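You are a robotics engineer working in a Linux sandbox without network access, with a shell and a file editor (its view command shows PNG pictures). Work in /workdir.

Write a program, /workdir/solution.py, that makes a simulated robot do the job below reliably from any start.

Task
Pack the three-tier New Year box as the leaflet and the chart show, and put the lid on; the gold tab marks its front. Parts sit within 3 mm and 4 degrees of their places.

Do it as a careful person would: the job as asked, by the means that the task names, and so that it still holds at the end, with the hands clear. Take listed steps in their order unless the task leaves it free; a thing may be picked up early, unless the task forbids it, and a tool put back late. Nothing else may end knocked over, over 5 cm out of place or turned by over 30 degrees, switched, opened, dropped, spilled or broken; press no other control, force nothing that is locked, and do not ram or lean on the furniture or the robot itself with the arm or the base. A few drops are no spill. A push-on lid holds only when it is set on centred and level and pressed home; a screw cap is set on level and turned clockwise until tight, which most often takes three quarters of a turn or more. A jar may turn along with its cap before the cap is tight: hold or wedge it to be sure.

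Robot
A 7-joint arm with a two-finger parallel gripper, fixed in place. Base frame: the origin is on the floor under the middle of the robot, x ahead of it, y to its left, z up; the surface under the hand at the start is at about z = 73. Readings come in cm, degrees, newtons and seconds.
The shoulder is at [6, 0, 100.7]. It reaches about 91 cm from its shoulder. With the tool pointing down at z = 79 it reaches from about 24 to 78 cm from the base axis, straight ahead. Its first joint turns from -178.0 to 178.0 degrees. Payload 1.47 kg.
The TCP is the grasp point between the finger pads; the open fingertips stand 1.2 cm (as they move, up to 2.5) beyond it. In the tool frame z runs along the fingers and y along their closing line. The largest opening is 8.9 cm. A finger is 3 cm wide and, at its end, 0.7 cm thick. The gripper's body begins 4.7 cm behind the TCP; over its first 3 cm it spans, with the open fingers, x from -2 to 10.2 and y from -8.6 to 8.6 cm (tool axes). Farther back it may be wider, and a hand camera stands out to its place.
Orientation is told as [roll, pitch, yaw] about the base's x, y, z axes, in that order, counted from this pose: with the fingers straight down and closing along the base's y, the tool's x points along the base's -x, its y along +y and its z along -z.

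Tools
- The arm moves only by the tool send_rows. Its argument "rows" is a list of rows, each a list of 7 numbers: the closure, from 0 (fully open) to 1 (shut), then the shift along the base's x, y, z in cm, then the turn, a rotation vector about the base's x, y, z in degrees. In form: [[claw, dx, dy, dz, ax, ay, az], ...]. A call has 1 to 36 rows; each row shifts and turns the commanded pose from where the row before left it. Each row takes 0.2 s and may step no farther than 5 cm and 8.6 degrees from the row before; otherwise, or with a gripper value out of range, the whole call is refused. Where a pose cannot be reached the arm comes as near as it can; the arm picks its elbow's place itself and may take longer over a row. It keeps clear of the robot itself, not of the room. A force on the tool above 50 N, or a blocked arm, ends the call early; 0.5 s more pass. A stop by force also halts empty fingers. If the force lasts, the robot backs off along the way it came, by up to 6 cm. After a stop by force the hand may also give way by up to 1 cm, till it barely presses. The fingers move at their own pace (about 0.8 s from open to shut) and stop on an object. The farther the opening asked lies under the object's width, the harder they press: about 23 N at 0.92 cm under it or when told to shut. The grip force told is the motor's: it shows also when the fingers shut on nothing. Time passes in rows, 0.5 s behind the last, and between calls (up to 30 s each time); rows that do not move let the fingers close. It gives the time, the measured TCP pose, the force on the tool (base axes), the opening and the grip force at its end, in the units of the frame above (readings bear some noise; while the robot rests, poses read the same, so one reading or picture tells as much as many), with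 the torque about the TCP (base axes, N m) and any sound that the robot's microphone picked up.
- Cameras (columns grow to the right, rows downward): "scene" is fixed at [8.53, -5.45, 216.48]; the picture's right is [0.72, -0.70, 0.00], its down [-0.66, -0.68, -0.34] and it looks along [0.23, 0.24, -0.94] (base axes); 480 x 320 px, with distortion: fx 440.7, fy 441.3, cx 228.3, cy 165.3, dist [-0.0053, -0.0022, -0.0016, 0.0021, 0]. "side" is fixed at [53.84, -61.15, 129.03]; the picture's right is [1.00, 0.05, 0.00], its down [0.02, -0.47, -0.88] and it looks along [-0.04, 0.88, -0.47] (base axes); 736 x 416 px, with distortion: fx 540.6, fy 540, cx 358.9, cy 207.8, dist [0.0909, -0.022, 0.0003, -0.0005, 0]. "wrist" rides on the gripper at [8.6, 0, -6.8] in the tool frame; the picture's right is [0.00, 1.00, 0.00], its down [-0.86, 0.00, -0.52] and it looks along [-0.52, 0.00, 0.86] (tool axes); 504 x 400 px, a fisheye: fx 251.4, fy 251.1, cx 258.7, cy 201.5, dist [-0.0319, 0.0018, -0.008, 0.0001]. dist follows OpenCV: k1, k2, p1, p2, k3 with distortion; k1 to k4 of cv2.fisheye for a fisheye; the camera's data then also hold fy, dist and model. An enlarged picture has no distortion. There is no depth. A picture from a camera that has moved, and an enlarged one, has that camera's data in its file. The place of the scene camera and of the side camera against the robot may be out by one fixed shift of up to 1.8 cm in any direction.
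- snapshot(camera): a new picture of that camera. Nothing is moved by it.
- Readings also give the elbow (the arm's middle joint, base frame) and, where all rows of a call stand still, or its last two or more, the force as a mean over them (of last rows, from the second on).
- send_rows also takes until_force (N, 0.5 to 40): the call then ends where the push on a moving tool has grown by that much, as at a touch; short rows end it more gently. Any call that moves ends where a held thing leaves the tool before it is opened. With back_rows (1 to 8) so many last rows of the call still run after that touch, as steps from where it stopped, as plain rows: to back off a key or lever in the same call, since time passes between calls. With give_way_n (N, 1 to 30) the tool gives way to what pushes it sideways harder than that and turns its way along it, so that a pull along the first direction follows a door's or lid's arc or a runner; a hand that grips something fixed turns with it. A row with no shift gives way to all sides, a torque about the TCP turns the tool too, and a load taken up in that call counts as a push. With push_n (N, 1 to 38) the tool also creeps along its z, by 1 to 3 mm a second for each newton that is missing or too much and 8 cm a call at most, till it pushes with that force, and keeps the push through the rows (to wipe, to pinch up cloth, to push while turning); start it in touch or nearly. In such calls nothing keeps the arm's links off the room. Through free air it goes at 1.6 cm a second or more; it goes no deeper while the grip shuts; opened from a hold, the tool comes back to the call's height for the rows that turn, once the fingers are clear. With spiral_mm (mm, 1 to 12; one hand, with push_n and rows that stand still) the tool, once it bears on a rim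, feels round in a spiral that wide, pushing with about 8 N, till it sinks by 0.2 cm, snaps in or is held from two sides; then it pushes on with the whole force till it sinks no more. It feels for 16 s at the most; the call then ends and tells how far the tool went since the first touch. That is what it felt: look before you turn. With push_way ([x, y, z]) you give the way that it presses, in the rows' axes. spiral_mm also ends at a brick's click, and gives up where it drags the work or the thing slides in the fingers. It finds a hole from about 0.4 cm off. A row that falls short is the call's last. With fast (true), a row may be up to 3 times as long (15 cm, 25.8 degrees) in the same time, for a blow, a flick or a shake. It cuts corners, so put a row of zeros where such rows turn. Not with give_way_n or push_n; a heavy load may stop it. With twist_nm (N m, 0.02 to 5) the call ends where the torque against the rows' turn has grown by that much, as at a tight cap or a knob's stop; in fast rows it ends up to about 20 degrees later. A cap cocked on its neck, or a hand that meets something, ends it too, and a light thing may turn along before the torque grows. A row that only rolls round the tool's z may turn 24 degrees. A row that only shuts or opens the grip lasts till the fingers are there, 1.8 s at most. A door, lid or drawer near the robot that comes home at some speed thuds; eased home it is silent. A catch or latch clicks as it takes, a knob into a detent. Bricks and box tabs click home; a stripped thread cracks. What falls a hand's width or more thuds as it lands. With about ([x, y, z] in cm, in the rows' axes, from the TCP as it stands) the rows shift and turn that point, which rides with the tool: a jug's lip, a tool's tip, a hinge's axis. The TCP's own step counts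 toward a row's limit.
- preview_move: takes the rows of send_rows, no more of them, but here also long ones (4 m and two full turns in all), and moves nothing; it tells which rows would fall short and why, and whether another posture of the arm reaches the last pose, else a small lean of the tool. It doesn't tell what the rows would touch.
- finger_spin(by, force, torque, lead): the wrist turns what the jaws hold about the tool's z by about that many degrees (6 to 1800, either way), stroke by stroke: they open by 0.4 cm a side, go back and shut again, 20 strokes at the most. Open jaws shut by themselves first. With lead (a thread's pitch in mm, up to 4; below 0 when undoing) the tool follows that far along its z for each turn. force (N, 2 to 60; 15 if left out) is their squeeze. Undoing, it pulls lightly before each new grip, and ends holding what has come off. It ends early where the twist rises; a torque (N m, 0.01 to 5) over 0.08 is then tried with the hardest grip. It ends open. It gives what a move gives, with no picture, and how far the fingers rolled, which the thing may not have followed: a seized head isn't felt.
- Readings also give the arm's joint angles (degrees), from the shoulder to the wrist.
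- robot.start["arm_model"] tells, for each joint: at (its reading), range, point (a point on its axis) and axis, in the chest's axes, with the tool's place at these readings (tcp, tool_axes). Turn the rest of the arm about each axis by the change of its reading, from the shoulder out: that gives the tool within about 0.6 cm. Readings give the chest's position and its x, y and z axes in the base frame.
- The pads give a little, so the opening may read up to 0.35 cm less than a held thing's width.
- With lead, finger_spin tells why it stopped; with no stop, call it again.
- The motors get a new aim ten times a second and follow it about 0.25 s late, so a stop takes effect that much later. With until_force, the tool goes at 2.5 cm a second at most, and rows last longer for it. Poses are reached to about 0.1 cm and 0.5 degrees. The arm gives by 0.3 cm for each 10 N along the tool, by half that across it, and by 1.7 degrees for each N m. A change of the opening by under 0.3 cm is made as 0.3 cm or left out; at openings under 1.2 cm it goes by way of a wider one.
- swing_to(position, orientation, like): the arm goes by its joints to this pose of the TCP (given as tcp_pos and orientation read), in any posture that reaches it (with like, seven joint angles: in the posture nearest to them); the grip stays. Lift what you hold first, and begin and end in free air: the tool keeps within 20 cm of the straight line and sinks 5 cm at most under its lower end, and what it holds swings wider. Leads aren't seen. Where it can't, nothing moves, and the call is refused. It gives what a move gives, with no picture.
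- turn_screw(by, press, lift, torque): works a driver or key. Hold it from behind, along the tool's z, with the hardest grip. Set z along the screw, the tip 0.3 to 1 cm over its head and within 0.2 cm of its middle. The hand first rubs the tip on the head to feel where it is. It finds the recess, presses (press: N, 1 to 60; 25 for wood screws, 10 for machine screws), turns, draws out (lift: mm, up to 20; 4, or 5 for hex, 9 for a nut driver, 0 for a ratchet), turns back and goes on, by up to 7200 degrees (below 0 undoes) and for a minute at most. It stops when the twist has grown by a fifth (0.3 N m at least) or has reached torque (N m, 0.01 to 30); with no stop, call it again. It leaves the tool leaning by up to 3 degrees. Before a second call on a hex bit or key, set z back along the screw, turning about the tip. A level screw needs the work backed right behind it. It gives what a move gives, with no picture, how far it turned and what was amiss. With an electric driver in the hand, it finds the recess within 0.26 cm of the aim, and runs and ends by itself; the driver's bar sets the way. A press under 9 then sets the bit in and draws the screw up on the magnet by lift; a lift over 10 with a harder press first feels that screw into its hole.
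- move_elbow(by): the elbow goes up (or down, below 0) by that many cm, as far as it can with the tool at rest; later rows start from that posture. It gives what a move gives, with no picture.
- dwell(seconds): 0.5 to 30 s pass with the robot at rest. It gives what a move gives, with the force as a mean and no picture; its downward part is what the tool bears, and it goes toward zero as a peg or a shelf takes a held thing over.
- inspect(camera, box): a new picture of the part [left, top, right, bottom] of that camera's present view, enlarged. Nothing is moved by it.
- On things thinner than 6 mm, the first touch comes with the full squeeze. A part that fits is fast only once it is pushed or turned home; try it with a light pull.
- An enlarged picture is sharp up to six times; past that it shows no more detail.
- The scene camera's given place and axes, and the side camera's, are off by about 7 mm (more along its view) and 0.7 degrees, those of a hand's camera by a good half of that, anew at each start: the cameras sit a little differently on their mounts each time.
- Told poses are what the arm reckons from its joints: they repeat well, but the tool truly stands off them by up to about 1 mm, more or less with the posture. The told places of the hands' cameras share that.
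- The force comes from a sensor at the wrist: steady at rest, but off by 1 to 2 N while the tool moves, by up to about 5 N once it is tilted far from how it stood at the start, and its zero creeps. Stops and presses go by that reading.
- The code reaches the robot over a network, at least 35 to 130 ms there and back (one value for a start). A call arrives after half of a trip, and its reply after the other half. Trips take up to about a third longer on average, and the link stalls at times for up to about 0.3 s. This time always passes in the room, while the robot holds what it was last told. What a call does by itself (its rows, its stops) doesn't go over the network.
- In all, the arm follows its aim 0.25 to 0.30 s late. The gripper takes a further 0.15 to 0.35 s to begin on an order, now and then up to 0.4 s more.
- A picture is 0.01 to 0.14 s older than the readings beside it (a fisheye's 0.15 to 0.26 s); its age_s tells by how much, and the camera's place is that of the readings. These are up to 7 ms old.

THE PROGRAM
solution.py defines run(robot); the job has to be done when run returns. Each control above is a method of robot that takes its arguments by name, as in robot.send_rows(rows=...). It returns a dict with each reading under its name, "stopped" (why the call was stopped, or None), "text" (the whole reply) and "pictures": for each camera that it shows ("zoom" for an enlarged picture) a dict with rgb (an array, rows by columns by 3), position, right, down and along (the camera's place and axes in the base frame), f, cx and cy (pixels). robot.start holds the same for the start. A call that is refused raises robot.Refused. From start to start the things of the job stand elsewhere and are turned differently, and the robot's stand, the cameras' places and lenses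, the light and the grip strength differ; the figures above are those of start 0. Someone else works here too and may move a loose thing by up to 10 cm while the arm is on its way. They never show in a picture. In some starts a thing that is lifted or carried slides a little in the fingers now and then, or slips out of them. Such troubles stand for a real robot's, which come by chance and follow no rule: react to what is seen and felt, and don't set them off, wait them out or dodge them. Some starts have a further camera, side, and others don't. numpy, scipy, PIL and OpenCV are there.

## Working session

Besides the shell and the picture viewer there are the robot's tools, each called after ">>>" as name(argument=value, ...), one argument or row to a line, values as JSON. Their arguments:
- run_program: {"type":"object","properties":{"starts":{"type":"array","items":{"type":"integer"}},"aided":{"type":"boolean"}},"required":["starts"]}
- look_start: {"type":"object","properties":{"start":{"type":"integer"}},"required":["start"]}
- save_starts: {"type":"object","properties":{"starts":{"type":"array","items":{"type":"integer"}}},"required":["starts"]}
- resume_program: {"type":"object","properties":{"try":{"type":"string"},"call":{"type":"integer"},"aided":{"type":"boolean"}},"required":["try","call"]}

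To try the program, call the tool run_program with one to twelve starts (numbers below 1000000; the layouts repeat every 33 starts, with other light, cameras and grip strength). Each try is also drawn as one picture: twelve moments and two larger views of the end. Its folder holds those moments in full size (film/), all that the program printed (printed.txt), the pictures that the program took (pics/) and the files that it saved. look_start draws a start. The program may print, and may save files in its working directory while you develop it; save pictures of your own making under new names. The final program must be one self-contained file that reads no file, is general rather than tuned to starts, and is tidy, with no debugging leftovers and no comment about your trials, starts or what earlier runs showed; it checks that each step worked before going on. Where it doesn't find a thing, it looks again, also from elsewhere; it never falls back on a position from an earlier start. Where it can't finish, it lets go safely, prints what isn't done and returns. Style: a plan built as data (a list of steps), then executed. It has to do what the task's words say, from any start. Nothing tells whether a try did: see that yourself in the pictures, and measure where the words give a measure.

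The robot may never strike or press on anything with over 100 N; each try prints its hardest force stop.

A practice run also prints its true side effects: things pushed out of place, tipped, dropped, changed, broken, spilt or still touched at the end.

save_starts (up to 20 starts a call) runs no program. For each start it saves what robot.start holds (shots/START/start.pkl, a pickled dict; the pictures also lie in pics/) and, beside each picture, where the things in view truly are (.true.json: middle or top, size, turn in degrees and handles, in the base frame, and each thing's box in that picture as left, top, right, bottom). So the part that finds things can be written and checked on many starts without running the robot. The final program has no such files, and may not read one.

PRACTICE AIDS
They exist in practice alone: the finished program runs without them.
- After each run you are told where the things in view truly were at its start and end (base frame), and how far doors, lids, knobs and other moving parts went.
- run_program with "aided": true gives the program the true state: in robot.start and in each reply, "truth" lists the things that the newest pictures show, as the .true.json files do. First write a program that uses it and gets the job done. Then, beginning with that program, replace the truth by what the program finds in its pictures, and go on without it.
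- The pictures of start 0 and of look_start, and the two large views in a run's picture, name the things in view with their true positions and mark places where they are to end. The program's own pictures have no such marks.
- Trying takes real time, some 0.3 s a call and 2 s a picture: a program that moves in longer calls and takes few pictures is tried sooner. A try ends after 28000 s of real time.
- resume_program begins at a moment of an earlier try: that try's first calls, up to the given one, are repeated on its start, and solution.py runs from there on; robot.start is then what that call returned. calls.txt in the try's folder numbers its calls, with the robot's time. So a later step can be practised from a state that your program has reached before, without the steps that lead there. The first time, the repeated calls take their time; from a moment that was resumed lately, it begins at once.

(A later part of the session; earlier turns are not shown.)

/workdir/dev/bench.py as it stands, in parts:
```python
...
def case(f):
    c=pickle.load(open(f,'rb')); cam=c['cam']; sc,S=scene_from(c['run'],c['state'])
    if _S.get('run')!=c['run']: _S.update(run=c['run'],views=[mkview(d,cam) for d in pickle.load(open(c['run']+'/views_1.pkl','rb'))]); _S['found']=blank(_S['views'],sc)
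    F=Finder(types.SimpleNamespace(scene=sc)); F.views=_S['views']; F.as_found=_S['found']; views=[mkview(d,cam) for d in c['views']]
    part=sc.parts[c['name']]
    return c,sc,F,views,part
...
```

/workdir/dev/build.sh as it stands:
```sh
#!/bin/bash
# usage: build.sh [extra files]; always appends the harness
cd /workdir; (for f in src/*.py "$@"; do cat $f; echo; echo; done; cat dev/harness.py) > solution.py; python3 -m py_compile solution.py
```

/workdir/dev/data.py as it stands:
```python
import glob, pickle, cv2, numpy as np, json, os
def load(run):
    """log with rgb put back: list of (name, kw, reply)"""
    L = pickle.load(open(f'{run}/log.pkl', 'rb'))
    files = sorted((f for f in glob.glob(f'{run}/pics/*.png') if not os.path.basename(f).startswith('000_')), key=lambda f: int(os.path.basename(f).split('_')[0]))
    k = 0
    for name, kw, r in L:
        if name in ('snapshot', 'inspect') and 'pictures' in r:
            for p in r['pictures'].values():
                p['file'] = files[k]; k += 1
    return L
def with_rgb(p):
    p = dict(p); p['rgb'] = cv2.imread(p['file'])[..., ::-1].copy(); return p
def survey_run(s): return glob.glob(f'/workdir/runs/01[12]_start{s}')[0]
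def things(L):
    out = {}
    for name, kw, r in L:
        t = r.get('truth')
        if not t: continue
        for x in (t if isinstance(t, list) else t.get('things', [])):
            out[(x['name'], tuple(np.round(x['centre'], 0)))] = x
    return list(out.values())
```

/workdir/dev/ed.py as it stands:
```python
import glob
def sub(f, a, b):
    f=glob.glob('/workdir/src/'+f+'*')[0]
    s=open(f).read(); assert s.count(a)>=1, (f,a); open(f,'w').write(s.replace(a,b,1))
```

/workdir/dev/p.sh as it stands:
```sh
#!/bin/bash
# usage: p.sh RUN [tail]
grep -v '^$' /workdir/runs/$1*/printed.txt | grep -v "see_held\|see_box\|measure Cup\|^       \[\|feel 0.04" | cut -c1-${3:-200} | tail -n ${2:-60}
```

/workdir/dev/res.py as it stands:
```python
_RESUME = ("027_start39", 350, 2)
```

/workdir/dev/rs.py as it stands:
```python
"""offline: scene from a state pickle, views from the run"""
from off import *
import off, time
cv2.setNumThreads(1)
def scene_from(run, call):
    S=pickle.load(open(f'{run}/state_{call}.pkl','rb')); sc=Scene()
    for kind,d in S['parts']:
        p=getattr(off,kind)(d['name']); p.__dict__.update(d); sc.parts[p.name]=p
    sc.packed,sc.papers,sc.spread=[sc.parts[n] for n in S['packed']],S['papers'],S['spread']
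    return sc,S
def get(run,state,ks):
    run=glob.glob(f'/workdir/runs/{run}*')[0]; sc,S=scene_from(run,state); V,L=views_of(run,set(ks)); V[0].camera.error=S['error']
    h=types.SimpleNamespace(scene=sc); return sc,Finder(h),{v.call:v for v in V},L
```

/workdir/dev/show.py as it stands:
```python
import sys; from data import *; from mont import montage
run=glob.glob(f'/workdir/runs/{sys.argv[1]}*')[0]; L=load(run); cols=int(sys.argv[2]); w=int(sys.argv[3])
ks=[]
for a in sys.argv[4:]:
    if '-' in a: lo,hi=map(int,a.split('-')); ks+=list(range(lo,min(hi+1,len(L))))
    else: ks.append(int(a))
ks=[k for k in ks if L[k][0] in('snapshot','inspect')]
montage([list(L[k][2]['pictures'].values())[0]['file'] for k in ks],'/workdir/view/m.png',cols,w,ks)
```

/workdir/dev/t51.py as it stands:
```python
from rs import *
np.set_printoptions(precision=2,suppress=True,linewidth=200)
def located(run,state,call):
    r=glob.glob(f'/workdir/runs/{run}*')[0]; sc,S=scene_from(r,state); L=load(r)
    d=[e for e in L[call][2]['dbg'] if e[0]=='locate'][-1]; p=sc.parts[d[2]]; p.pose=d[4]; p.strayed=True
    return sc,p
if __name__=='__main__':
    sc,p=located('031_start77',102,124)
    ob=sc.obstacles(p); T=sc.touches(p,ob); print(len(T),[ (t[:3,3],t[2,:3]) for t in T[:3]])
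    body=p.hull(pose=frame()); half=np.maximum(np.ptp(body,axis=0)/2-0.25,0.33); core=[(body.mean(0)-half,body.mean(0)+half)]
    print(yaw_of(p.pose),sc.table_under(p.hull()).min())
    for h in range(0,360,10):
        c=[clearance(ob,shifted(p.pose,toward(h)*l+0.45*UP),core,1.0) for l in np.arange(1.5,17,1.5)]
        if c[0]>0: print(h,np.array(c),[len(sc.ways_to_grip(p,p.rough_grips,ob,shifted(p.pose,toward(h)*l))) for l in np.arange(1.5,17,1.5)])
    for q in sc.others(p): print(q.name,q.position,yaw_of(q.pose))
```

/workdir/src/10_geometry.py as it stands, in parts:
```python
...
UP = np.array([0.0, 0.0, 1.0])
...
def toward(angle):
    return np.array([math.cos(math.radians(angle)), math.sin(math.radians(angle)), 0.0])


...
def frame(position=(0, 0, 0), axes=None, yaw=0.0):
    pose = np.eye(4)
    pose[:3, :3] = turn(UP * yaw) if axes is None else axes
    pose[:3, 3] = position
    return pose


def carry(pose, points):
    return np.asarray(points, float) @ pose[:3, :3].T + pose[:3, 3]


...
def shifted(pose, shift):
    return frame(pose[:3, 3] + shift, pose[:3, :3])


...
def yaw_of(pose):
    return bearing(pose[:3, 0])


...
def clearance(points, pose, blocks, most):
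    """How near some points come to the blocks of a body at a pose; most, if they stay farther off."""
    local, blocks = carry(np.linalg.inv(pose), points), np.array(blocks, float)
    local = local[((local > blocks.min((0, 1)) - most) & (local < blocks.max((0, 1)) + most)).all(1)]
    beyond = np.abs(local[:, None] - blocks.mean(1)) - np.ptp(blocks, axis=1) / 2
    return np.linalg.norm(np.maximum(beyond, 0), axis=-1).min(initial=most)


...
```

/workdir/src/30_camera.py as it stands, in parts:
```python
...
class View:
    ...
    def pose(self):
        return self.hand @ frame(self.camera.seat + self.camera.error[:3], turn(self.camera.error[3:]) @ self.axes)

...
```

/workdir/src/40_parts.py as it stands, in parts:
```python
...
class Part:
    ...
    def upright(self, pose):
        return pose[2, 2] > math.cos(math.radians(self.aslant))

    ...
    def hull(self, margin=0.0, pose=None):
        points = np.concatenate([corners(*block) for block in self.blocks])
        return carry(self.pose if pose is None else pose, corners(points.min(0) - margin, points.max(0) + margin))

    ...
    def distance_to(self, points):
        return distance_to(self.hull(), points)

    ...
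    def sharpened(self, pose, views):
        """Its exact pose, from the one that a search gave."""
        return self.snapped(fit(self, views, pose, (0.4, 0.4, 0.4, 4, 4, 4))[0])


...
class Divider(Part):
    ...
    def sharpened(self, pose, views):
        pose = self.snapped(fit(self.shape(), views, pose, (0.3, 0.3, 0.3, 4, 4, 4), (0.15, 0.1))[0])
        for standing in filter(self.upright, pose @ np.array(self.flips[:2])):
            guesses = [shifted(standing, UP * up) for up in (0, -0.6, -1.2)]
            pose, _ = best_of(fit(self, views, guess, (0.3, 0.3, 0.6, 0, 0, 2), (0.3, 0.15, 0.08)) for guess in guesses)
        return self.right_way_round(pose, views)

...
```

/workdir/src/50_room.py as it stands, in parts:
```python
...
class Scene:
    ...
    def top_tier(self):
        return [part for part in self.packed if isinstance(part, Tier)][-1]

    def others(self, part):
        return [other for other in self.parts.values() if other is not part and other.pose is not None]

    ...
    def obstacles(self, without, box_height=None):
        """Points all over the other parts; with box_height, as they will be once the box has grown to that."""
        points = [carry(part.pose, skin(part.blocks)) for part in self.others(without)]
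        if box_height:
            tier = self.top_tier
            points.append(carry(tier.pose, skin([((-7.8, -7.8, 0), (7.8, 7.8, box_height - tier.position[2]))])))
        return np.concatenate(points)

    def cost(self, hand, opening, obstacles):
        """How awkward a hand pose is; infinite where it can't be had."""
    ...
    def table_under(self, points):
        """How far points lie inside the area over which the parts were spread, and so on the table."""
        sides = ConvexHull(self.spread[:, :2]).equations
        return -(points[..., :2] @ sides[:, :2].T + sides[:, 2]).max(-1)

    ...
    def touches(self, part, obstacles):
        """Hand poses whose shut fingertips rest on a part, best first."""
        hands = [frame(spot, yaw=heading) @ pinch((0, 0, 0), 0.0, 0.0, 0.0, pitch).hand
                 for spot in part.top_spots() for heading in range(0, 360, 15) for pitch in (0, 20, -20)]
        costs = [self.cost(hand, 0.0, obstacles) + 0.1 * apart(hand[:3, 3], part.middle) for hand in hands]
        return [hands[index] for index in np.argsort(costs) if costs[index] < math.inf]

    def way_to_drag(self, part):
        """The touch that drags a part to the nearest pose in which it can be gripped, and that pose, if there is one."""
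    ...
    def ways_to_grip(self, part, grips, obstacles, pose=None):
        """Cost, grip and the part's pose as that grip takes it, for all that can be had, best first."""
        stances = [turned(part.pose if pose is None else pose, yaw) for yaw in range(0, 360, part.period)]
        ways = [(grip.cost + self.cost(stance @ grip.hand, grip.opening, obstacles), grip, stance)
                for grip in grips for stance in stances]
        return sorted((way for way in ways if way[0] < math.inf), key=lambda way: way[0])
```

```bash
cd /workdir/dev; cat > /tmp/e.py <<'EOF'
from ed import sub
sub('80_packer', '''            if not twins or self.scene.top_tier.distance_to(part.hull()).min() == 0:
''', '''            if not twins or self.scene.over_box(part):
''')
sub('50_room', '''    def cell_of(self, part):''', '''    def over_box(self, part):
        return (np.abs(carry(np.linalg.inv(self.top_tier.pose), part.hull())[:, :2]).max(1) < 7.3).any()

    def cell_of(self, part):''')
sub('40_parts', '''("second lower divider", Divider, 4.5), ("third lower divider", Divider, 1.5),''', '''("third lower divider", Divider, 4.5), ("second lower divider", Divider, 1.5),''')
EOF
PYTHONPATH=. python3 /tmp/e.py; cat > t52.py <<'EOF'
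from t51 import *
import bench
R=pickle.load(open('/tmp/bench_s3_0.pkl','rb'))+pickle.load(open('/tmp/bench_s3_1.pkl','rb'))
for r in R:
    if r['err']>1.0: continue
    c,sc,F,views,part=bench.case(r['file']); part.pose=part.sharpened(r['pose'],views); part.strayed=True; t=time.time()
    ob=sc.obstacles(part); w=sc.ways_to_grip(part,part.rough_grips,ob); g=part.upright(part.pose) and sc.ways_to_grip(part,part.grips,ob)
    d=None if w else sc.way_to_drag(part)
    print(r['f'][4:],part.name[:12],'mid',part.middle,'up',part.pose[2,:3],'ways',len(w),bool(g),'drag',d and d[1][:3,3]-part.position,'%.0fs'%(time.time()-t))
EOF
python3 t52.py 2>&1 | grep -v Warn
```

```text
t77_0118 first lower  mid [11.32 62.37 76.77] up [ 0.01 -0.17  0.98] ways 14 False drag None 0s
t77_0124 first lower  mid [11.32 62.66 75.82] up [ 0.   -0.18  0.98] ways 0 False drag None 0s
t77_0143 first lower  mid [60.3  10.62 75.89] up [-0. -0.  1.] ways 136 True drag None 0s
t77_0185 first lower  mid [60.26 10.59 76.04] up [-0. -0.  1.] ways 132 True drag None 0s
t77_0359 first crossi mid [31.88 45.89 79.13] up [ 0. -1. -0.] ways 38 False drag None 0s
t77_0549 second lower mid [19.95 59.29 73.24] up [-0.  1.  0.] ways 8 False drag None 0s
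t77_0575 second lower mid [64.12 18.86 74.62] up [ 0. -1. -0.] ways 40 False drag None 0s
t77_0611 second lower mid [64.1  18.84 74.83] up [-0.03 -0.98 -0.21] ways 36 False drag None 0s
t78_0100 first lower  mid [46.4  37.42 78.9 ] up [ 0.47 -0.04  0.88] ways 94 False drag None 0s
t78_0124 first lower  mid [ 53.29 -14.27  75.81] up [-0. -0.  1.] ways 84 True drag None 0s
t78_0130 first lower  mid [ 53.35 -14.27  75.8 ] up [ 0. -0.  1.] ways 84 True drag None 0s
t78_0271 second lower mid [42.92 28.87 73.12] up [-0. -1.  0.] ways 26 False drag None 0s
t78_0453 third lower  mid [44.55 29.97 73.1 ] up [-0.  1. -0.] ways 32 False drag None 0s
t78_0606 short divide mid [37.41 26.09 74.99] up [-0. -0.  1.] ways 28 False drag None 0s
t78_0631 short divide mid [ 55.85 -14.62  75.28] up [-0.  0. -1.] ways 40 False drag None 0s
t79_0103 first lower  mid [36.01 46.3  73.92] up [-0.02 -0.93  0.37] ways 0 False drag None 3s
t79_0109 first lower  mid [36.02 46.29 73.97] up [-0.02 -0.94  0.35] ways 0 False drag None 5s
t80_0102 first lower  mid [51.94 13.87 77.84] up [ 0.47 -0.88  0.07] ways 20 False drag None 0s
t80_0139 first lower  mid [ 43.61 -33.58  75.84] up [-0. -0.  1.] ways 112 True drag None 0s
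t82_0098 first lower  mid [39.23 48.29 79.49] up [-0.11  0.99  0.11] ways 24 False drag None 0s
t82_0131 first lower  mid [44.3  33.61 82.57] up [ 0.99 -0.14 -0.  ] ways 112 False drag None 0s
t82_0143 first lower  mid [44.26 33.81 82.54] up [ 0.99 -0.15 -0.  ] ways 112 False drag None 0s
t77_0118 first lower  mid [40.85 45.58 73.99] up [-0.   -0.99 -0.15] ways 0 False drag None 3s
t77_0124 first lower  mid [40.9  45.59 74.03] up [ 0.   -0.97 -0.22] ways 0 False drag None 3s
t79_0122 first crossi mid [ 6.44 58.87 75.4 ] up [0.02 0.97 0.26] ways 0 False drag None 5s
t81_0204 second cross mid [47.34  7.51 87.89] up [-0.99 -0.13 -0.01] ways 116 False drag None 0s
t82_0356 short divide mid [44.78 34.02 89.73] up [-1.    0.06 -0.02] ways 3 False drag None 0s
t82_0392 short divide mid [44.52 34.   89.96] up [-1.    0.06 -0.02] ways 3 False drag None 0s
```

```bash
cd /workdir/dev; cat > /tmp/e.py <<'EOF'
from ed import sub
sub('50_room', '''self.touches(part, obstacles), range(0, 360, 10)''', '''self.touches(part, obstacles), yaw_of(part.pose) + np.arange(0, 360, 10)''')
EOF
PYTHONPATH=. python3 /tmp/e.py; cat > t53.py <<'EOF'
from t51 import *
import bench
R=pickle.load(open('/tmp/bench_s3_0.pkl','rb'))+pickle.load(open('/tmp/bench_s3_1.pkl','rb'))
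for r in R:
    if not any(r['file'].endswith(a+'.pkl') for a in sys.argv[1:]): continue
    c,sc,F,views,part=bench.case(r['file']); p=part; print(r['mid'],r['pose'][2,:3],c['stray']); part.pose=part.sharpened(r['pose'],views); part.strayed=True; t=time.time()
    ob=sc.obstacles(part); w=sc.ways_to_grip(part,part.rough_grips,ob)
    d=None if w else sc.way_to_drag(part)
    print(r['f'][4:],part.name[:12],'mid',part.middle,'up',part.pose[2,:3],'yaw',yaw_of(part.pose),'ways',len(w),'drag',d and d[1][:3,3]-part.position,'%.0fs'%(time.time()-t))
    if not w and not d:
        T=sc.touches(p,ob); print(len(T),[ (t[:3,3],t[2,:3]) for t in T[:2]])
        body=p.hull(pose=frame()); half=np.maximum(np.ptp(body,axis=0)/2-0.25,0.33); core=[(body.mean(0)-half,body.mean(0)+half)]
        for h in yaw_of(p.pose)+np.arange(0,360,10):
            cl=[clearance(ob,shifted(p.pose,toward(h)*l+0.45*UP),core,1.0) for l in np.arange(1.5,17,1.5)]
            if cl[0]>0: print(round(h),np.array(cl),[len(sc.ways_to_grip(p,p.rough_grips,ob,shifted(p.pose,toward(h)*l))) for l in np.arange(1.5,17,1.5)],[round(float(sc.table_under(p.hull()+toward(h)*l).min()),1) for l in (0,4,8,12)])
EOF
python3 t53.py 030_start77_0118 030_start77_0124 031_start79_0122 030_start79_0103 2>&1 | grep -v Warn
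```

```text
[11.37 62.37 76.53] [ 0.01 -0.17  0.99] {'name': 'long divider', 'centre': [11.3, 62.7, 75.6], 'size': [14.4, 0.4, 3.6], 'yaw': -36.0, 'tilt': 9, 'foot_top_z': [73.8, 77.4]}
t77_0118 first lower  mid [11.32 62.37 76.77] up [ 0.01 -0.17  0.98] yaw 143.87942930865003 ways 14 drag None 0s
[11.36 62.56 76.05] [-0.01  0.19  0.98] {'name': 'long divider', 'centre': [11.3, 62.7, 75.6], 'size': [14.4, 0.4, 3.6], 'yaw': -36.0, 'tilt': 9, 'foot_top_z': [73.8, 77.4]}
t77_0124 first lower  mid [11.32 62.66 75.82] up [ 0.   -0.18  0.98] yaw 143.95120403272455 ways 0 drag None 0s
0 []
144 [0.04 0.04 0.04 0.04 0.04 0.04 0.04 0.04 0.04 0.7  1.  ] [0, 0, 8, 16, 24, 16, 32, 48, 76, 80, 72] [1.0, -3.0, -7.0, -10.9]
324 [0.04 0.04 0.04 0.04 0.04 0.04 0.03 0.03 0.03 0.81 0.89] [0, 0, 12, 24, 44, 48, 50, 50, 62, 64, 44] [1.0, 5.0, 9.0, 13.0]
[35.99 46.29 73.88] [ 0.02  0.92 -0.39] {'name': 'long divider', 'centre': [36.0, 46.4, 73.9], 'size': [14.4, 0.4, 3.6], 'yaw': -140.0, 'tilt': 68, 'foot_top_z': [73.0, 74.7]}
t79_0103 first lower  mid [36.01 46.3  73.92] up [-0.02 -0.93  0.37] yaw -139.00668902870268 ways 0 drag None 3s
52 [(array([32.7 , 43.52, 76.54]), array([ 0.,  0., -1.])), (array([32.7 , 43.52, 76.54]), array([ 0.,  0., -1.]))]
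-129 [0.13 0.39 0.59 0.57 0.55 0.52 0.5  0.47 0.45 0.42 1.  ] [0, 0, 0, 0, 0, 0, 0, 0, 0, 0, 0] [11.8, 9.7, 5.7, 1.7]
-119 [0.38 0.43 0.21 0.   0.   0.   0.   0.   0.   0.   0.64] [0, 0, 0, 0, 0, 0, 0, 0, 0, 0, 0] [11.8, 9.8, 6.0, 2.1]
-109 [0.45 0.03 0.   0.   0.   0.   0.   0.   0.   0.   0.  ] [0, 0, 0, 0, 0, 0, 0, 0, 0, 0, 0] [11.8, 10.1, 6.5, 2.9]
-99 [0.37 0.   0.   0.   0.   0.   0.   0.   0.   0.   0.  ] [0, 0, 0, 0, 0, 0, 0, 0, 0, 2, 0] [11.8, 10.4, 7.2, 4.0]
-89 [0.15 0.   0.   0.   0.   0.   0.   0.   0.   0.   0.  ] [0, 0, 0, 0, 0, 0, 0, 0, 0, 0, 0] [11.8, 10.9, 8.1, 5.3]
-79 [0.01 0.   0.   0.   0.   0.   0.   0.   0.   0.   0.  ] [0, 0, 0, 0, 0, 0, 0, 0, 0, 0, 0] [11.8, 11.4, 9.2, 7.0]
1 [0.11 0.   0.   0.   0.   0.   0.   0.   0.   0.   0.  ] [0, 0, 0, 0, 0, 0, 0, 0, 0, 0, 0] [11.8, 9.1, 6.4, 3.6]
11 [0.25 0.   0.   0.   0.   0.   0.   0.   0.   0.   0.  ] [0, 0, 0, 0, 0, 0, 0, 0, 0, 0, 0] [11.8, 8.6, 5.5, 2.3]
21 [0.38 0.   0.   0.   0.   0.   0.   0.   0.   0.   0.  ] [0, 0, 0, 0, 0, 0, 0, 0, 0, 0, 0] [11.8, 8.3, 4.7, 1.2]
31 [0.13 0.33 0.08 0.   0.   0.   0.   0.   0.   0.   0.  ] [0, 0, 0, 0, 0, 0, 0, 0, 0, 0, 0] [11.8, 8.0, 4.2, 0.4]
[ 6.39 58.88 75.44] [0.03 0.99 0.15] {'name': 'long divider', 'centre': [6.3, 58.9, 75.5], 'size': [14.4, 0.4, 3.6], 'yaw': -45.0, 'tilt': 115, 'foot_top_z': [74.6, 76.4]}
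t79_0122 first crossi mid [ 6.44 58.87 75.4 ] up [0.02 0.97 0.26] yaw 135.08934197995933 ways 0 drag None 5s
191 [(array([ 5.72, 58.15, 77.83]), array([ 0.,  0., -1.])), (array([ 5.72, 58.15, 77.83]), array([ 0.,  0., -1.]))]
145 [0.   0.03 0.1  0.03 0.09 0.03 0.09 0.03 0.09 0.85 1.  ] [0, 0, 0, 8, 16, 16, 12, 24, 32, 32, 32] [0.5, -3.5, -7.5, -11.5]
155 [0.02 0.01 0.02 0.04 0.06 0.   0.   0.   0.   0.15 1.  ] [0, 0, 0, 8, 16, 16, 16, 24, 32, 32, 32] [0.5, -3.4, -7.2, -11.1]
165 [0.09 0.06 0.05 0.   0.   0.   0.   0.   0.11 0.02 0.38] [0, 0, 0, 8, 8, 16, 16, 24, 28, 36, 36] [0.5, -3.1, -6.8, -10.4]
175 [0.06 0.11 0.   0.   0.   0.   0.   0.   0.   0.57 0.82] [0, 0, 0, 0, 8, 8, 16, 24, 42, 44, 40] [0.5, -2.8, -6.1, -9.4]
185 [0.04 0.06 0.   0.   0.   0.   0.   0.   0.74 1.   1.  ] [0, 0, 0, 0, 0, 8, 18, 32, 32, 42, 40] [0.5, -2.3, -5.2, -8.1]
195 [0.08 0.   0.   0.   0.   0.   0.   0.76 1.   1.   1.  ] [0, 0, 0, 0, 0, 20, 20, 20, 48, 44, 42] [0.5, -1.8, -4.1, -6.5]
205 [0.11 0.   0.   0.   0.   0.   0.62 1.   1.   1.   1.  ] [0, 0, 0, 0, 0, 10, 12, 48, 48, 46, 44] [0.5, -1.2, -2.9, -4.7]
215 [0.1  0.   0.   0.   0.   0.   0.74 1.   1.   1.   1.  ] [0, 0, 0, 0, 0, 6, 10, 48, 48, 46, 44] [0.5, -0.6, -1.6, -4.7]
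225 [0.08 0.   0.   0.   0.   0.   0.77 1.   1.   1.   1.  ] [0, 0, 0, 0, 0, 0, 0, 48, 48, 48, 46] [0.5, 0.1, -0.9, -4.9]
235 [0.11 0.   0.   0.   0.   0.   0.74 1.   1.   1.   1.  ] [0, 0, 0, 0, 0, 2, 6, 48, 48, 48, 48] [0.5, 0.8, -0.8, -4.7]
245 [0.11 0.   0.   0.   0.   0.   0.61 1.   1.   1.   1.  ] [0, 0, 0, 0, 0, 14, 16, 48, 48, 48, 48] [0.5, 1.5, -0.4, -4.2]
255 [0.08 0.02 0.   0.   0.   0.   0.   0.83 1.   1.   1.  ] [0, 0, 0, 0, 0, 8, 26, 28, 50, 50, 50] [0.5, 2.2, 0.2, -3.3]
265 [0.04 0.07 0.   0.   0.   0.   0.   0.   0.86 1.   1.  ] [0, 0, 0, 0, 0, 4, 12, 20, 12, 52, 52] [0.5, 2.8, 1.0, -2.0]
275 [0.08 0.12 0.   0.   0.   0.   0.   0.   0.   0.38 1.  ] [0, 0, 0, 0, 0, 0, 4, 0, 26, 26, 24] [0.5, 3.3, 2.0, -0.5]
285 [0.08 0.1  0.09 0.   0.   0.   0.   0.   0.   0.   0.  ] [0, 0, 0, 0, 0, 0, 0, 0, 0, 8, 0] [0.5, 3.8, 3.1, 1.2]
295 [0.03 0.05 0.03 0.   0.   0.   0.   0.   0.   0.   0.  ] [0, 0, 0, 0, 0, 0, 0, 4, 0, 0, 0] [0.5, 4.1, 4.4, 3.1]
```

```bash
cd /workdir/dev; cat > /tmp/e.py <<'EOF'
from ed import sub
sub('50_room', '''        half = np.maximum(np.ptp(body, axis=0) / 2 - 0.25, 0.33)
''', '''        half, walls = np.maximum(np.ptp(body, axis=0) / 2 - 0.4, 0.33), obstacles[obstacles[:, 2] > part.hull()[:, 2].min() + 0.6]
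''')
sub('50_room', '''and clearance(obstacles, shifted(part.pose, toward(heading) * length + 0.45 * UP), core, 1.0) > 0]''', '''and clearance(walls, shifted(part.pose, toward(heading) * length + 0.45 * UP), core, 1.0) > 0]''')
EOF
PYTHONPATH=. python3 /tmp/e.py; python3 t53.py 031_start79_0122 2>&1 | grep -v Warn | cut -c1-200 | head -8; cat slips.py | head -40
```

```text
[ 6.39 58.88 75.44] [0.03 0.99 0.15] {'name': 'long divider', 'centre': [6.3, 58.9, 75.5], 'size': [14.4, 0.4, 3.6], 'yaw': -45.0, 'tilt': 115, 'foot_top_z': [74.6, 76.4]}
t79_0122 first crossi mid [ 6.44 58.87 75.4 ] up [0.02 0.97 0.26] yaw 135.08934197995933 ways 0 drag None 6s
191 [(array([ 5.72, 58.15, 77.83]), array([ 0.,  0., -1.])), (array([ 5.72, 58.15, 77.83]), array([ 0.,  0., -1.]))]
145 [0.   0.03 0.1  0.03 0.09 0.03 0.09 0.03 0.09 0.85 1.  ] [0, 0, 0, 8, 16, 16, 12, 24, 32, 32, 32] [0.5, -3.5, -7.5, -11.5]
155 [0.02 0.01 0.02 0.04 0.06 0.   0.   0.   0.   0.15 1.  ] [0, 0, 0, 8, 16, 16, 16, 24, 32, 32, 32] [0.5, -3.4, -7.2, -11.1]
165 [0.09 0.06 0.05 0.   0.   0.   0.   0.   0.11 0.02 0.38] [0, 0, 0, 8, 8, 16, 16, 24, 28, 36, 36] [0.5, -3.1, -6.8, -10.4]
175 [0.06 0.11 0.   0.   0.   0.   0.   0.   0.   0.57 0.82] [0, 0, 0, 0, 8, 8, 16, 24, 42, 44, 40] [0.5, -2.8, -6.1, -9.4]
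185 [0.04 0.06 0.   0.   0.   0.   0.   0.   0.74 1.   1.  ] [0, 0, 0, 0, 0, 8, 18, 32, 32, 42, 40] [0.5, -2.3, -5.2, -8.1]
import sys,glob; from data import *
for run in sorted(sum((glob.glob(f'/workdir/runs/{b}*') for b in sys.argv[1:]),[])):
    try: L=pickle.load(open(f'{run}/log.pkl','rb'))
    except Exception: continue
    for k,(n,kw,r) in enumerate(L):
        s=r.get('stopped') or ''
        if 'left' in s or 'slip' in s or 'leaves' in s or 'lost' in s:
            j=k
            while j>0 and not (L[j][0]=='send_rows' and len(L[j][1]['rows'])==1 and L[j][2].get('grasp_force',0)>5): j-=1
            g=L[j][2]
            print(run.split('/')[-1],k,'calls since grip',k-j,'gap',g['finger_gap'],'dt %.1f'%(r['time']-g['time']),'moved',np.round(np.subtract(r['tcp_pos'],g['tcp_pos']),1),s[:22],'of',len(kw['rows']))
```

```bash
cd /workdir/dev; cat > t54.py <<'EOF'
from t51 import *
import bench
R=pickle.load(open('/tmp/bench_s3_0.pkl','rb'))+pickle.load(open('/tmp/bench_s3_1.pkl','rb'))
r=[r for r in R if r['file'].endswith('031_start79_0122.pkl')][0]
c,sc,F,views,p=bench.case(r['file']); p.pose=p.sharpened(r['pose'],views)
ob=sc.obstacles(p); body=p.hull(pose=frame()); half=np.maximum(np.ptp(body,axis=0)/2-0.4,0.33); core=[(body.mean(0)-half,body.mean(0)+half)]
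walls=ob[ob[:,2]>p.hull()[:,2].min()+0.6]; print(p.hull()[:,2].min(), carry(np.linalg.inv(sc.parts['rack'].pose),p.hull()))
h=yaw_of(p.pose)+180; T=sc.touches(p,ob)
for l in np.arange(1.5,17,1.5):
    P=shifted(p.pose,toward(h)*l)
    print(l,clearance(walls,shifted(P,0.45*UP),core,1.0),len(sc.ways_to_grip(p,p.rough_grips,ob,P)),sc.table_under(p.hull(pose=P)).min(),sum(sc.cost(shifted(t,toward(h)*l),0,ob)<np.inf for t in T[:40]))
EOF
python3 t54.py 2>&1 | grep -v Warn | cut -c1-200
```

```text
74.61412032405677 [[ 6.86 -1.69 -2.79]
 [ 6.85  1.79 -1.85]
 [ 6.87 -1.79 -2.4 ]
 [ 6.85  1.69 -1.46]
 [-7.54 -1.8  -2.53]
 [-7.55  1.67 -1.6 ]
 [-7.53 -1.91 -2.15]
 [-7.54  1.57 -1.21]]
1.5 0.0 0 2.0006033768481686 40
3.0 0.0 0 3.4937047324935264 40
4.5 0.0 0 4.986806088138891 40
6.0 0.0 0 6.479907443784249 33
7.5 0.0 0 7.153474929134497 33
9.0 0.0 0 7.165910323122226 28
10.5 0.0 4 7.1783457171099485 19
12.0 0.0 4 7.190781111097678 19
13.5 0.0 8 7.203216505085408 19
15.0 0.0 8 7.214568173843574 28
16.5 0.0 8 7.218386144768296 28
```

```bash
cd /workdir/dev; sed -i 's|np.ptp(body, axis=0) / 2 - 0.4, 0.33)|np.ptp(body, axis=0) / 2 * 0.85 - 0.5, 0.33)|' ../src/50_room.py; python3 t53.py 031_start79_0122 2>&1 | grep -v Warn | cut -c1-200 | head -3; grep -n "STATE\|INJECT" ../runs/031_start79/printed.txt ../runs/031_start82/printed.txt | cut -c1-150; cat > cfg.py <<'EOF'
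_RATE, _FIRST, _SEED, _GO_ON = {"Divider": 0.0}, 0.35, 1, False
_SKIP = ["taro", "carrot", "lotus", "kelp", "tray", "lid", "bean", "chestnut", "roe", "fish", "egg"]
EOF
```

```text
[ 6.39 58.88 75.44] [0.03 0.99 0.15] {'name': 'long divider', 'centre': [6.3, 58.9, 75.5], 'size': [14.4, 0.4, 3.6], 'yaw': -45.0, 'tilt': 115, 'foot_top_z': [74.6, 76.4]}
t79_0122 first crossi mid [ 6.44 58.87 75.4 ] up [0.02 0.97 0.26] yaw 135.08934197995933 ways 0 drag None 9s
191 [(array([ 5.72, 58.15, 77.83]), array([ 0.,  0., -1.])), (array([ 5.72, 58.15, 77.83]), array([ 0.,  0., -1.]))]
../runs/031_start79/printed.txt:28:   [82] STATE step bottom tier: divider from left to right
../runs/031_start79/printed.txt:38:   [100] STATE step bottom tier: divider from front to back
../runs/031_start79/printed.txt:41:   [106] INJECT at row 0 hand [7.13, 56.05, 82.89]
../runs/031_start79/printed.txt:43:   [108] STATE step bottom tier: divider from front to back
../runs/031_start79/printed.txt:54:   [162] STATE step bottom tier: divider from front to back
../runs/031_start79/printed.txt:65:   [219] STATE step bottom tier: divider from front to back
../runs/031_start82/printed.txt:28:   [77] STATE step bottom tier: divider from left to right
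../runs/031_start82/printed.txt:39:   [96] STATE step bottom tier: divider from front to back
../runs/031_start82/printed.txt:49:   [114] STATE step bottom tier: check
../runs/031_start82/printed.txt:51:   [114] STATE step middle tier on
../runs/031_start82/printed.txt:60:   [129] STATE step middle tier: divider from left to right
../runs/031_start82/printed.txt:70:   [147] STATE step middle tier: divider from front to back
../runs/031_start82/printed.txt:73:   [153] INJECT at row 0 hand [5.47, 56.38, 82.88]
../runs/031_start82/printed.txt:75:   [155] STATE step middle tier: divider from front to back
../runs/031_start82/printed.txt:86:   [179] STATE step middle tier: check
../runs/031_start82/printed.txt:88:   [179] STATE step top tier on
../runs/031_start82/printed.txt:97:   [194] STATE step top tier: divider from left to right
../runs/031_start82/printed.txt:101:   [200] INJECT at row 13 hand [43.77, 41.75, 96.26]
../runs/031_start82/printed.txt:103:   [202] STATE step top tier: divider from left to right
../runs/031_start82/printed.txt:114:   [235] STATE step top tier: divider from left to right
../runs/031_start82/printed.txt:138:   [297] STATE step top tier: short divider in the front half
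../runs/031_start82/printed.txt:141:   [304] INJECT at row 4 hand [14.55, 51.34, 83.47]
../runs/031_start82/printed.txt:143:   [306] STATE step top tier: short divider in the front half
../runs/031_start82/printed.txt:157:   [348] STATE step top tier: short divider in the front half
../runs/031_start82/printed.txt:194:   [462] STATE step top tier: short divider in the front half
```

```bash
cd /workdir/dev; sed -i 's|np.ptp(body,axis=0)/2-0.4,0.33)|np.ptp(body,axis=0)/2*0.85-0.5,0.33)|' t54.py; cat >> t54.py <<'EOF'
P=shifted(p.pose,toward(h)*1.5+0.45*UP); loc=carry(np.linalg.inv(P),walls); ins=(np.abs(loc-body.mean(0))<=half).all(1); print(half,carry(np.linalg.inv(sc.parts['rack'].pose),walls[ins])[:8])
for q in sc.others(p):
    if isinstance(q,Divider): print(q.name,carry(np.linalg.inv(sc.parts['rack'].pose),q.position))
EOF
python3 t54.py 2>&1 | grep -v Warn | cut -c1-200 | tail -26
```

```text
74.61412032405677 [[ 6.86 -1.69 -2.79]
 [ 6.85  1.79 -1.85]
 [ 6.87 -1.79 -2.4 ]
 [ 6.85  1.69 -1.46]
 [-7.54 -1.8  -2.53]
 [-7.55  1.67 -1.6 ]
 [-7.53 -1.91 -2.15]
 [-7.54  1.57 -1.21]]
1.5 0.2526292984236176 0 2.0006033768481686 40
3.0 0.2438116370412513 0 3.4937047324935264 40
4.5 0.23698144957561285 0 4.986806088138891 40
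6.0 0.0 0 6.479907443784249 33
7.5 0.0 0 7.153474929134497 33
9.0 0.0 0 7.165910323122226 28
10.5 0.0 4 7.1783457171099485 19
12.0 0.0 4 7.190781111097678 19
13.5 0.0 8 7.203216505085408 19
15.0 0.0 8 7.214568173843574 28
16.5 0.0 8 7.218386144768296 28
[5.62 0.33 1.03] []
first lower divider [40.63 14.15  1.4 ]
second lower divider [-0.   4.5  0. ]
third lower divider [-0.   1.5  0. ]
second crossing divider [-0.  -4.5  0. ]
short divider [-0.  -7.5  0. ]
```

```bash
cd /workdir/dev; cat > /tmp/e.py <<'EOF'
from ed import sub
sub('50_room', '''min(0, self.table_under(part.hull()).min())''', '''min(0.8, self.table_under(part.middle))''')
sub('50_room', '''self.table_under(part.hull() + toward(heading) * length).min() >= least''', '''self.table_under(part.middle + toward(heading) * length) >= least''')
EOF
PYTHONPATH=. python3 /tmp/e.py; python3 t53.py 031_start79_0122 031_start77_0124 2>&1 | grep -v Warn | cut -c1-200 | grep "^t"; echo '_RESUME = ("031_start79", 108, 1)' > res.py; cd ..; dev/build.sh dev/debug.py dev/cfg.py dev/inject.py dev/res.py dev/state.py
```

```text
t77_0124 first lower  mid [40.9  45.59 74.03] up [ 0.   -0.97 -0.22] yaw -133.31792194107942 ways 0 drag [7.2  7.64 0.  ] 6s
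t79_0122 first crossi mid [ 6.44 58.87 75.4 ] up [0.02 0.97 0.26] yaw 135.08934197995933 ways 0 drag [-4.92  3.43  0.  ] 10s
```

>>> resume_program(
  try="031_start79",
  call=108,
  aided=true,
)

```text
start 79: the program ran to its end; ended at 1595 s after 438 calls; force stops 0; side effects: none; picture: runs/032_start79/film.png
truly, at the start (base frame, cm): footed bottom tier middle [45.0, 39.4, 76.5], turned -42.0 degrees; lacquer tier middle [20.5, 46.3, 75.9], turned -38.0 degrees; lacquer tier middle [35.8, 58.8, 75.9], turned -48.0 degrees; lacquer lid middle [19.8, 74.9, 74.6], turned -37.0 degrees; long divider middle [12.0, 64.0, 75.6], turned -45.0 degrees; long divider middle [9.8, 61.9, 75.6], turned -45.0 degrees; long divider middle [7.7, 59.8, 75.6], turned -45.0 degrees; long divider middle [5.6, 57.7, 75.6], turned -45.0 degrees; long divider middle [3.4, 55.6, 75.6], turned -45.0 degrees; short divider middle [1.1, 53.6, 75.6], turned -45.0 degrees; taro cup middle [63.6, -5.8, 75.5], turned -127.0 degrees; carrot cup middle [70.3, 20.2, 75.8], turned -68.0 degrees; lotus root cup middle [34.0, 27.1, 74.8], turned -104.0 degrees; kelp roll cup middle [78.5, 14.3, 75.8], turned 64.0 degrees; black bean cup middle [80.2, 3.1, 74.8], turned -64.0 degrees; chestnut cup middle [43.2, 14.6, 75.4], turned -50.0 degrees
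truly, at the end (base frame, cm): footed bottom tier middle [45.1, 39.4, 76.5], turned -42.0 degrees; lacquer tier middle [20.5, 46.3, 75.9], turned -38.0 degrees; lacquer tier middle [35.8, 58.8, 75.9], turned -48.0 degrees; lacquer lid middle [19.8, 74.9, 74.6], turned -37.0 degrees; long divider middle [45.3, 39.8, 76.9], turned 138.0 degrees; long divider middle [9.8, 62.0, 75.6], turned -45.0 degrees; long divider middle [7.9, 60.2, 75.8], turned -45.0 degrees; long divider middle [5.9, 59.5, 75.5], turned -45.0 degrees; long divider middle [3.4, 55.7, 75.6], turned -45.0 degrees; short divider middle [1.1, 53.7, 75.6], turned -45.0 degrees; taro cup middle [63.6, -5.8, 75.5], turned -127.0 degrees; carrot cup middle [70.3, 20.2, 75.8], turned -68.0 degrees; lotus root cup middle [34.0, 27.1, 74.8], turned -104.0 degrees; kelp roll cup middle [78.5, 14.3, 75.8], turned 64.0 degrees; black bean cup middle [80.2, 3.1, 74.8], turned -64.0 degrees; chestnut cup middle [43.2, 14.6, 75.4], turned -50.0 degrees
```

```bash
cd /workdir/dev; ./p.sh 032_start79 70 190
```

```text
   [166] STATE step bottom tier: divider from front to back
   [166] FELL BACK first crossing divider False
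   [174] likeliest 206000: at [ 7.24 60.82 79.37] up [-0.16 -0.25  0.95] score 0.34
   [180] likeliest 65106: at [ 7.33 60.74 79.32] up [-0.13 -0.25  0.96] score 0.32
   [180] LOCATED first crossing divider middle [ 7.79 60.86 77.48] up [-0.11 -0.23  0.97] score 0.32 truth ([7.9, 60.2, 75.8], 13)
   [186] likeliest 172000: at [ 7.67 60.8  78.76] up [-0.06 -0.08  0.99] score 0.21
   [192] likeliest 65106: at [ 7.93 60.53 78.45] up [-0.02 -0.25  0.97] score 0.32
   [192] LOCATED first crossing divider middle [ 8.22 60.78 76.72] up [-0.04 -0.23  0.97] score 0.32 truth ([7.9, 60.2, 75.8], 13)
   [198] likeliest 172000: at [ 7.62 61.18 80.54] up [0.24 0.01 0.97] score 0.23
   [204] likeliest 65106: at [ 7.55 60.67 78.86] up [-0.09 -0.24  0.97] score 0.31
   [204] LOCATED first crossing divider middle [ 7.89 60.87 77.05] up [-0.07 -0.22  0.97] score 0.31 truth ([7.9, 60.2, 75.8], 13)
   [210] likeliest 172000: at [ 6.77 61.36 80.31] up [-0.13 -0.15  0.98] score 0.21
   [216] likeliest 65106: at [ 7.29 60.88 79.21] up [-0.11 -0.25  0.96] score 0.32
   [216] LOCATED first crossing divider middle [ 7.8  60.91 77.36] up [-0.11 -0.23  0.97] score 0.32 truth ([7.9, 60.2, 75.8], 13)
   [222] likeliest 172000: at [ 6.92 60.63 76.54] up [-0.09  0.96  0.25] score 0.28
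   [228] likeliest 65106: at [ 8.74 59.   79.57] up [ 0.2  -0.31  0.93] score 0.29
   [228] LOCATED first crossing divider middle [ 8.82 59.59 77.88] up [ 0.2  -0.27  0.94] score 0.29 truth ([7.9, 60.2, 75.8], 13)
   [234] likeliest 172000: at [ 7.08 60.55 75.69] up [0.   1.   0.05] score 0.31
   [240] likeliest 65106: at [ 7.18 60.7  75.9 ] up [0.01 0.97 0.23] score 0.27
   [240] LOCATED first crossing divider middle [ 5.97 59.42 75.55] up [0.   0.96 0.28] score 0.27 truth ([5.9, 59.5, 75.5], 112)
   [246] likeliest 172000: at [ 7.56 60.65 78.38] up [ 0.   -0.32  0.95] score 0.30
   [252] likeliest 65106: at [ 7.63 60.63 78.91] up [-0.06 -0.25  0.97] score 0.30
   [252] LOCATED first crossing divider middle [ 7.95 60.84 77.09] up [-0.07 -0.22  0.97] score 0.30 truth ([7.9, 60.2, 75.8], 13)
   [289] likeliest 206000: at [ 7.7  60.55 78.78] up [-0.06 -0.25  0.97] score 0.36
   [295] likeliest 65106: at [ 7.59 60.65 78.94] up [-0.1  -0.24  0.97] score 0.36
   [295] LOCATED first crossing divider middle [ 7.98 60.81 77.13] up [-0.08 -0.22  0.97] score 0.36 truth ([7.9, 60.2, 75.8], 13)
   [301] likeliest 172000: at [14.3  63.24 78.65] up [-0.22  0.05  0.97] score 0.22
   [307] likeliest 65106: at [ 7.69 60.7  80.94] up [-0.17 -0.06  0.98] score 0.22
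   [307] LOCATED first crossing divider middle [ 8.03 60.53 79.21] up [-0.12  0.    0.99] score 0.22 truth ([7.9, 60.2, 75.8], 13)
   [313] likeliest 172000: at [15.73 66.94 74.83] up [ 0.04  0.99 -0.1 ] score 0.21
   [319] likeliest 65106: at [13.48 63.41 78.82] up [ 0.08 -0.17  0.98] score 0.22
   [319] LOCATED first crossing divider middle [13.59 63.75 76.97] up [ 0.01 -0.17  0.99] score 0.22 truth ([9.8, 62.0, 75.6], 0)
   [325] likeliest 172000: at [-6.51 54.79 77.47] up [0.11 0.13 0.99] score 0.31
   [331] likeliest 65106: at [-4.71 52.31 79.37] up [-0.26  0.16  0.95] score 0.26
   [331] LOCATED first crossing divider middle [-4.82 52.9  77.58] up [ 0.27 -0.18  0.95] score 0.26 truth ([1.1, 53.7, 75.6], 180)
   [337] likeliest 172000: at [-0.18 48.93 77.14] up [-0.    0.08  1.  ] score 0.28
   [343] likeliest 65106: at [ 0.03 48.24 77.39] up [0.15 0.14 0.98] score 0.32
   [343] LOCATED first crossing divider middle [ 0.43 48.25 75.62] up [-0.14 -0.16  0.98] score 0.32 truth ([1.1, 53.7, 75.6], 180)
   [349] likeliest 172000: at [ 9.68 57.76 82.05] up [0.99 0.16 0.01] score 0.25
   [355] likeliest 65106: at [ 8.43 58.45 82.  ] up [ 0.95  0.26 -0.18] score 0.35
   [355] LOCATED first crossing divider middle [ 9.6  57.14 82.27] up [ 0.95 -0.26  0.18] score 0.35 truth ([7.9, 60.2, 75.8], 13)
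   [355] NEXT first crossing divider of 104 ways: width 0.4 open 3.0 pick [ 1.13 46.93 78.31] up [-0.14  0.16 -0.98] -> place [54.73 24.73 77.3 ] up [ 0.  0. -1.] part up [0. 0. 1.]
   [357] retrace CrossDivider first crossing divider: at [ 0.06 48.28 77.39] yaw 134.0 tilt 11.4 d [ 0.03 -0.05  0.01] sup 0.88
   [359] lower f4.0: -0.01 over; side [ 0.   -0.03] [-0.07 -0.1  -0.23] F [-0.7, 0.3, 0.7] roll -39 
first crossing divider: the fingers did not get hold of the first crossing divider
   [362] STATE step bottom tier: divider from front to back
   [362] FELL BACK first crossing divider False
   [370] likeliest 206000: at [-0.64 49.11 76.76] up [-0.06 -0.12  0.99] score 0.34
   [376] likeliest 65106: at [-0.04 48.16 77.72] up [-0.16 -0.14  0.98] score 0.30
   [376] LOCATED first crossing divider middle [ 0.36 48.17 75.89] up [-0.18 -0.16  0.97] score 0.30 truth ([1.1, 53.7, 75.6], 180)
   [382] likeliest 172000: at [10.7  55.58 82.32] up [-0.9   0.33  0.28] score 0.32
   [388] likeliest 65106: at [10.61 56.04 82.39] up [-0.94  0.27  0.18] score 0.39
   [388] LOCATED first crossing divider middle [ 9.49 57.35 82.17] up [ 0.95 -0.27  0.19] score 0.39 truth ([7.9, 60.2, 75.8], 13)
   [394] likeliest 172000: at [ 7.25 60.45 79.85] up [0.21 0.3  0.93] score 0.36
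   [400] likeliest 65106: at [ 7.31 60.69 79.56] up [0.16 0.25 0.95] score 0.34
   [400] LOCATED first crossing divider middle [ 7.86 60.72 77.77] up [-0.17 -0.24  0.96] score 0.34 truth ([7.9, 60.2, 75.8], 13)
   [406] likeliest 172000: at [ 4.57 58.24 75.13] up [-0.01  0.95 -0.32] score 0.30
   [412] likeliest 65106: at [ 7.24 60.66 79.44] up [0.15 0.3  0.94] score 0.33
   [412] LOCATED first crossing divider middle [ 7.77 60.82 77.67] up [-0.13 -0.27  0.95] score 0.33 truth ([7.9, 60.2, 75.8], 13)
   [418] likeliest 172000: at [ 8.41 38.11 79.21] up [ 0.35 -0.25  0.9 ] score 0.17
   [418] NEXT first crossing divider of 64 ways: width 0.4 open 3.0 pick [ 9.96 54.97 86.96] up [ 0.67  0.27 -0.7 ] -> place [54.49 22.37 77.76] up [-0.57  0.   -0.82] part up [0. 0. 1.]
   [420] retrace CrossDivider first crossing divider: at [10.57 56.07 82.48] yaw 9.2 tilt 79.8 d [-0.   -0.03 -0.1 ] sup 0.47
first crossing divider: the first crossing divider is not where it was
   [422] STATE step bottom tier: divider from front to back
   [422] FELL BACK first crossing divider False
   [430] likeliest 206000: at [ 7.81 60.4  78.67] up [-0.01  0.28  0.96] score 0.34
   [436] likeliest 65106: at [ 7.65 60.56 78.84] up [0.04 0.24 0.97] score 0.33
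   [436] LOCATED first crossing divider middle [ 8.03 60.79 77.04] up [-0.06  0.24 -0.97] score 0.33 truth ([7.9, 60.2, 75.8], 13)
Stopped: DEV CAP on searches. Not done: bottom tier: divider from front to back
real time 1680 s, cpu 822 s, 439 calls
```

```bash
cd /workdir/dev; ./p.sh 032_start79 200 190 | head -24; python3 - <<'EOF'
from data import *
L=load('/workdir/runs/032_start79')
print([ (k,n) for k,(n,kw,r) in enumerate(L) if n in('inspect','snapshot')][:24])
EOF
```

```text
   [0] STATE step bottom tier: divider from front to back
   [6] FELL BACK first crossing divider False
   [14] likeliest 206000: at [ 5.14 57.5  75.31] up [ 0.04  0.96 -0.29] score 0.26
   [20] likeliest 65106: at [ 5.3  57.72 74.78] up [ 0.01  0.86 -0.51] score 0.25
   [20] LOCATED first crossing divider middle [ 6.41 58.82 75.58] up [0.   0.9  0.43] score 0.25 truth ([6.3, 58.9, 75.5], 115)
   [26] likeliest 172000: at [ 5.37 57.55 75.15] up [-0.04  0.85 -0.53] score 0.22
   [32] likeliest 65106: at [ 5.01 57.43 74.33] up [-0.01  0.89 -0.45] score 0.27
   [32] LOCATED first crossing divider middle [ 6.22 58.63 75.35] up [0.01 0.89 0.45] score 0.27 truth ([6.3, 58.9, 75.5], 115)
   [38] likeliest 172000: at [13.33 63.48 78.44] up [-0.03  0.2   0.98] score 0.28
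   [44] likeliest 65106: at [13.29 63.41 78.71] up [-0.09  0.2   0.98] score 0.21
   [44] LOCATED first crossing divider middle [13.39 63.85 76.97] up [ 0.06 -0.19  0.98] score 0.21 truth ([9.9, 61.9, 75.6], 0)
   [50] likeliest 172000: at [10.59 67.78 81.2 ] up [-0.75 -0.44  0.5 ] score 0.22
   [56] likeliest 65106: at [13.04 63.54 79.03] up [-0.15  0.2   0.97] score 0.26
   [56] LOCATED first crossing divider middle [13.11 64.   77.25] up [ 0.14  0.21 -0.97] score 0.26 truth ([9.9, 61.9, 75.6], 0)
   [62] likeliest 172000: at [-0.94 49.33 77.88] up [ 0.13 -0.11  0.99] score 0.28
   [68] likeliest 65106: at [-1.61 49.77 77.42] up [-0.15 -0.14  0.98] score 0.26
   [68] LOCATED first crossing divider middle [-1.26 49.83 75.63] up [-0.16 -0.16  0.97] score 0.26 truth ([1.2, 53.6, 75.6], 180)
   [74] likeliest 172000: at [ 5.09 57.52 75.33] up [ 0.02  0.96 -0.29] score 0.29
   [80] likeliest 65106: at [ 5.26 57.66 74.6 ] up [-0.01  0.84 -0.54] score 0.25
   [80] LOCATED first crossing divider middle [ 6.36 58.76 75.76] up [0.   0.85 0.53] score 0.25 truth ([6.3, 58.9, 75.5], 115)
   [86] likeliest 172000: at [ 5.1  57.55 75.13] up [-0.01  0.98 -0.18] score 0.30
   [92] likeliest 65106: at [ 5.26 57.64 74.86] up [ 0.    0.91 -0.42] score 0.25
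   [92] LOCATED first crossing divider middle [ 6.42 58.78 75.6 ] up [0.   0.91 0.42] score 0.25 truth ([6.3, 58.9, 75.5], 115)
done: load
[(2, 'inspect'), (4, 'inspect'), (6, 'inspect'), (8, 'snapshot'), (10, 'inspect'), (12, 'inspect'), (14, 'inspect'), (16, 'inspect'), (18, 'inspect'), (20, 'inspect'), (22, 'inspect'), (24, 'inspect'), (26, 'inspect'), (28, 'inspect'), (30, 'inspect'), (32, 'inspect'), (34, 'inspect'), (36, 'inspect'), (38, 'inspect'), (40, 'inspect'), (42, 'inspect'), (44, 'inspect'), (46, 'inspect'), (48, 'inspect')]
```

```bash
cd /workdir/dev; ./p.sh 032_start79 200 190 | sed -n 25,44p; python3 show.py 032_start79 3 480 16 18 20 176 178 180
```

```text
   [92] STATE step bottom tier: divider from front to back
   [92] DRAG first crossing divider (array([ 6.16, 58.57, 78.03]), array([ 0.,  0., -1.]), array([-4.91,  3.45,  0.  ])) 9 s
   [94] lower f3.0: -0.05 over; side [ 0.02 -0.05] [ 0.2 -0.1  0. ] F [-0.1, 0.1, -0.2] roll -45 
   [95] lower f2.0: 1.29 over; side [-0.02  0.02] [ 0.2 -0.1  0. ] F [-0.3, -0.2, 0.3] roll -45 STOP
   [97] FELL BACK first crossing divider False
   [105] likeliest 206000: at [ 7.19 60.77 75.67] up [0.01 0.98 0.19] score 0.26
   [111] likeliest 65106: at [ 7.18 60.72 75.97] up [-0.    0.97  0.23] score 0.28
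   [111] LOCATED first crossing divider middle [ 5.97 59.42 75.56] up [-0.    0.96  0.27] score 0.28 truth ([5.8, 59.5, 75.5], 111)
   [117] likeliest 172000: at [ 7.87 60.54 79.02] up [-0.03 -0.16  0.99] score 0.31
   [123] likeliest 65106: at [ 7.64 60.55 78.99] up [-0.06 -0.24  0.97] score 0.29
   [123] LOCATED first crossing divider middle [ 7.95 60.8  77.26] up [-0.06 -0.22  0.97] score 0.29 truth ([7.9, 60.2, 75.9], 14)
   [129] likeliest 172000: at [11.73 65.12 78.72] up [-0.13  0.18  0.97] score 0.20
   [135] likeliest 65106: at [13.04 63.68 78.57] up [-0.03  0.2   0.98] score 0.22
   [135] LOCATED first crossing divider middle [13.27 63.96 76.94] up [ 0.01 -0.2   0.98] score 0.22 truth ([9.8, 62.0, 75.6], 0)
   [141] likeliest 172000: at [ 4.6  58.19 75.21] up [-0.    0.96 -0.28] score 0.31
   [147] likeliest 65106: at [ 4.7  58.18 75.12] up [-0.01  0.97 -0.23] score 0.28
   [147] LOCATED first crossing divider middle [ 5.95 59.42 75.39] up [0.   0.97 0.26] score 0.28 truth ([5.8, 59.5, 75.5], 111)
   [153] likeliest 172000: at [ 7.12 60.59 76.18] up [-0.02  0.97  0.25] score 0.32
   [159] likeliest 65106: at [ 7.17 60.67 75.8 ] up [0.02 0.96 0.26] score 0.27
   [159] LOCATED first crossing divider middle [ 5.94 59.44 75.23] up [0.   0.97 0.25] score 0.27 truth ([5.8, 59.5, 75.5], 111)
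```

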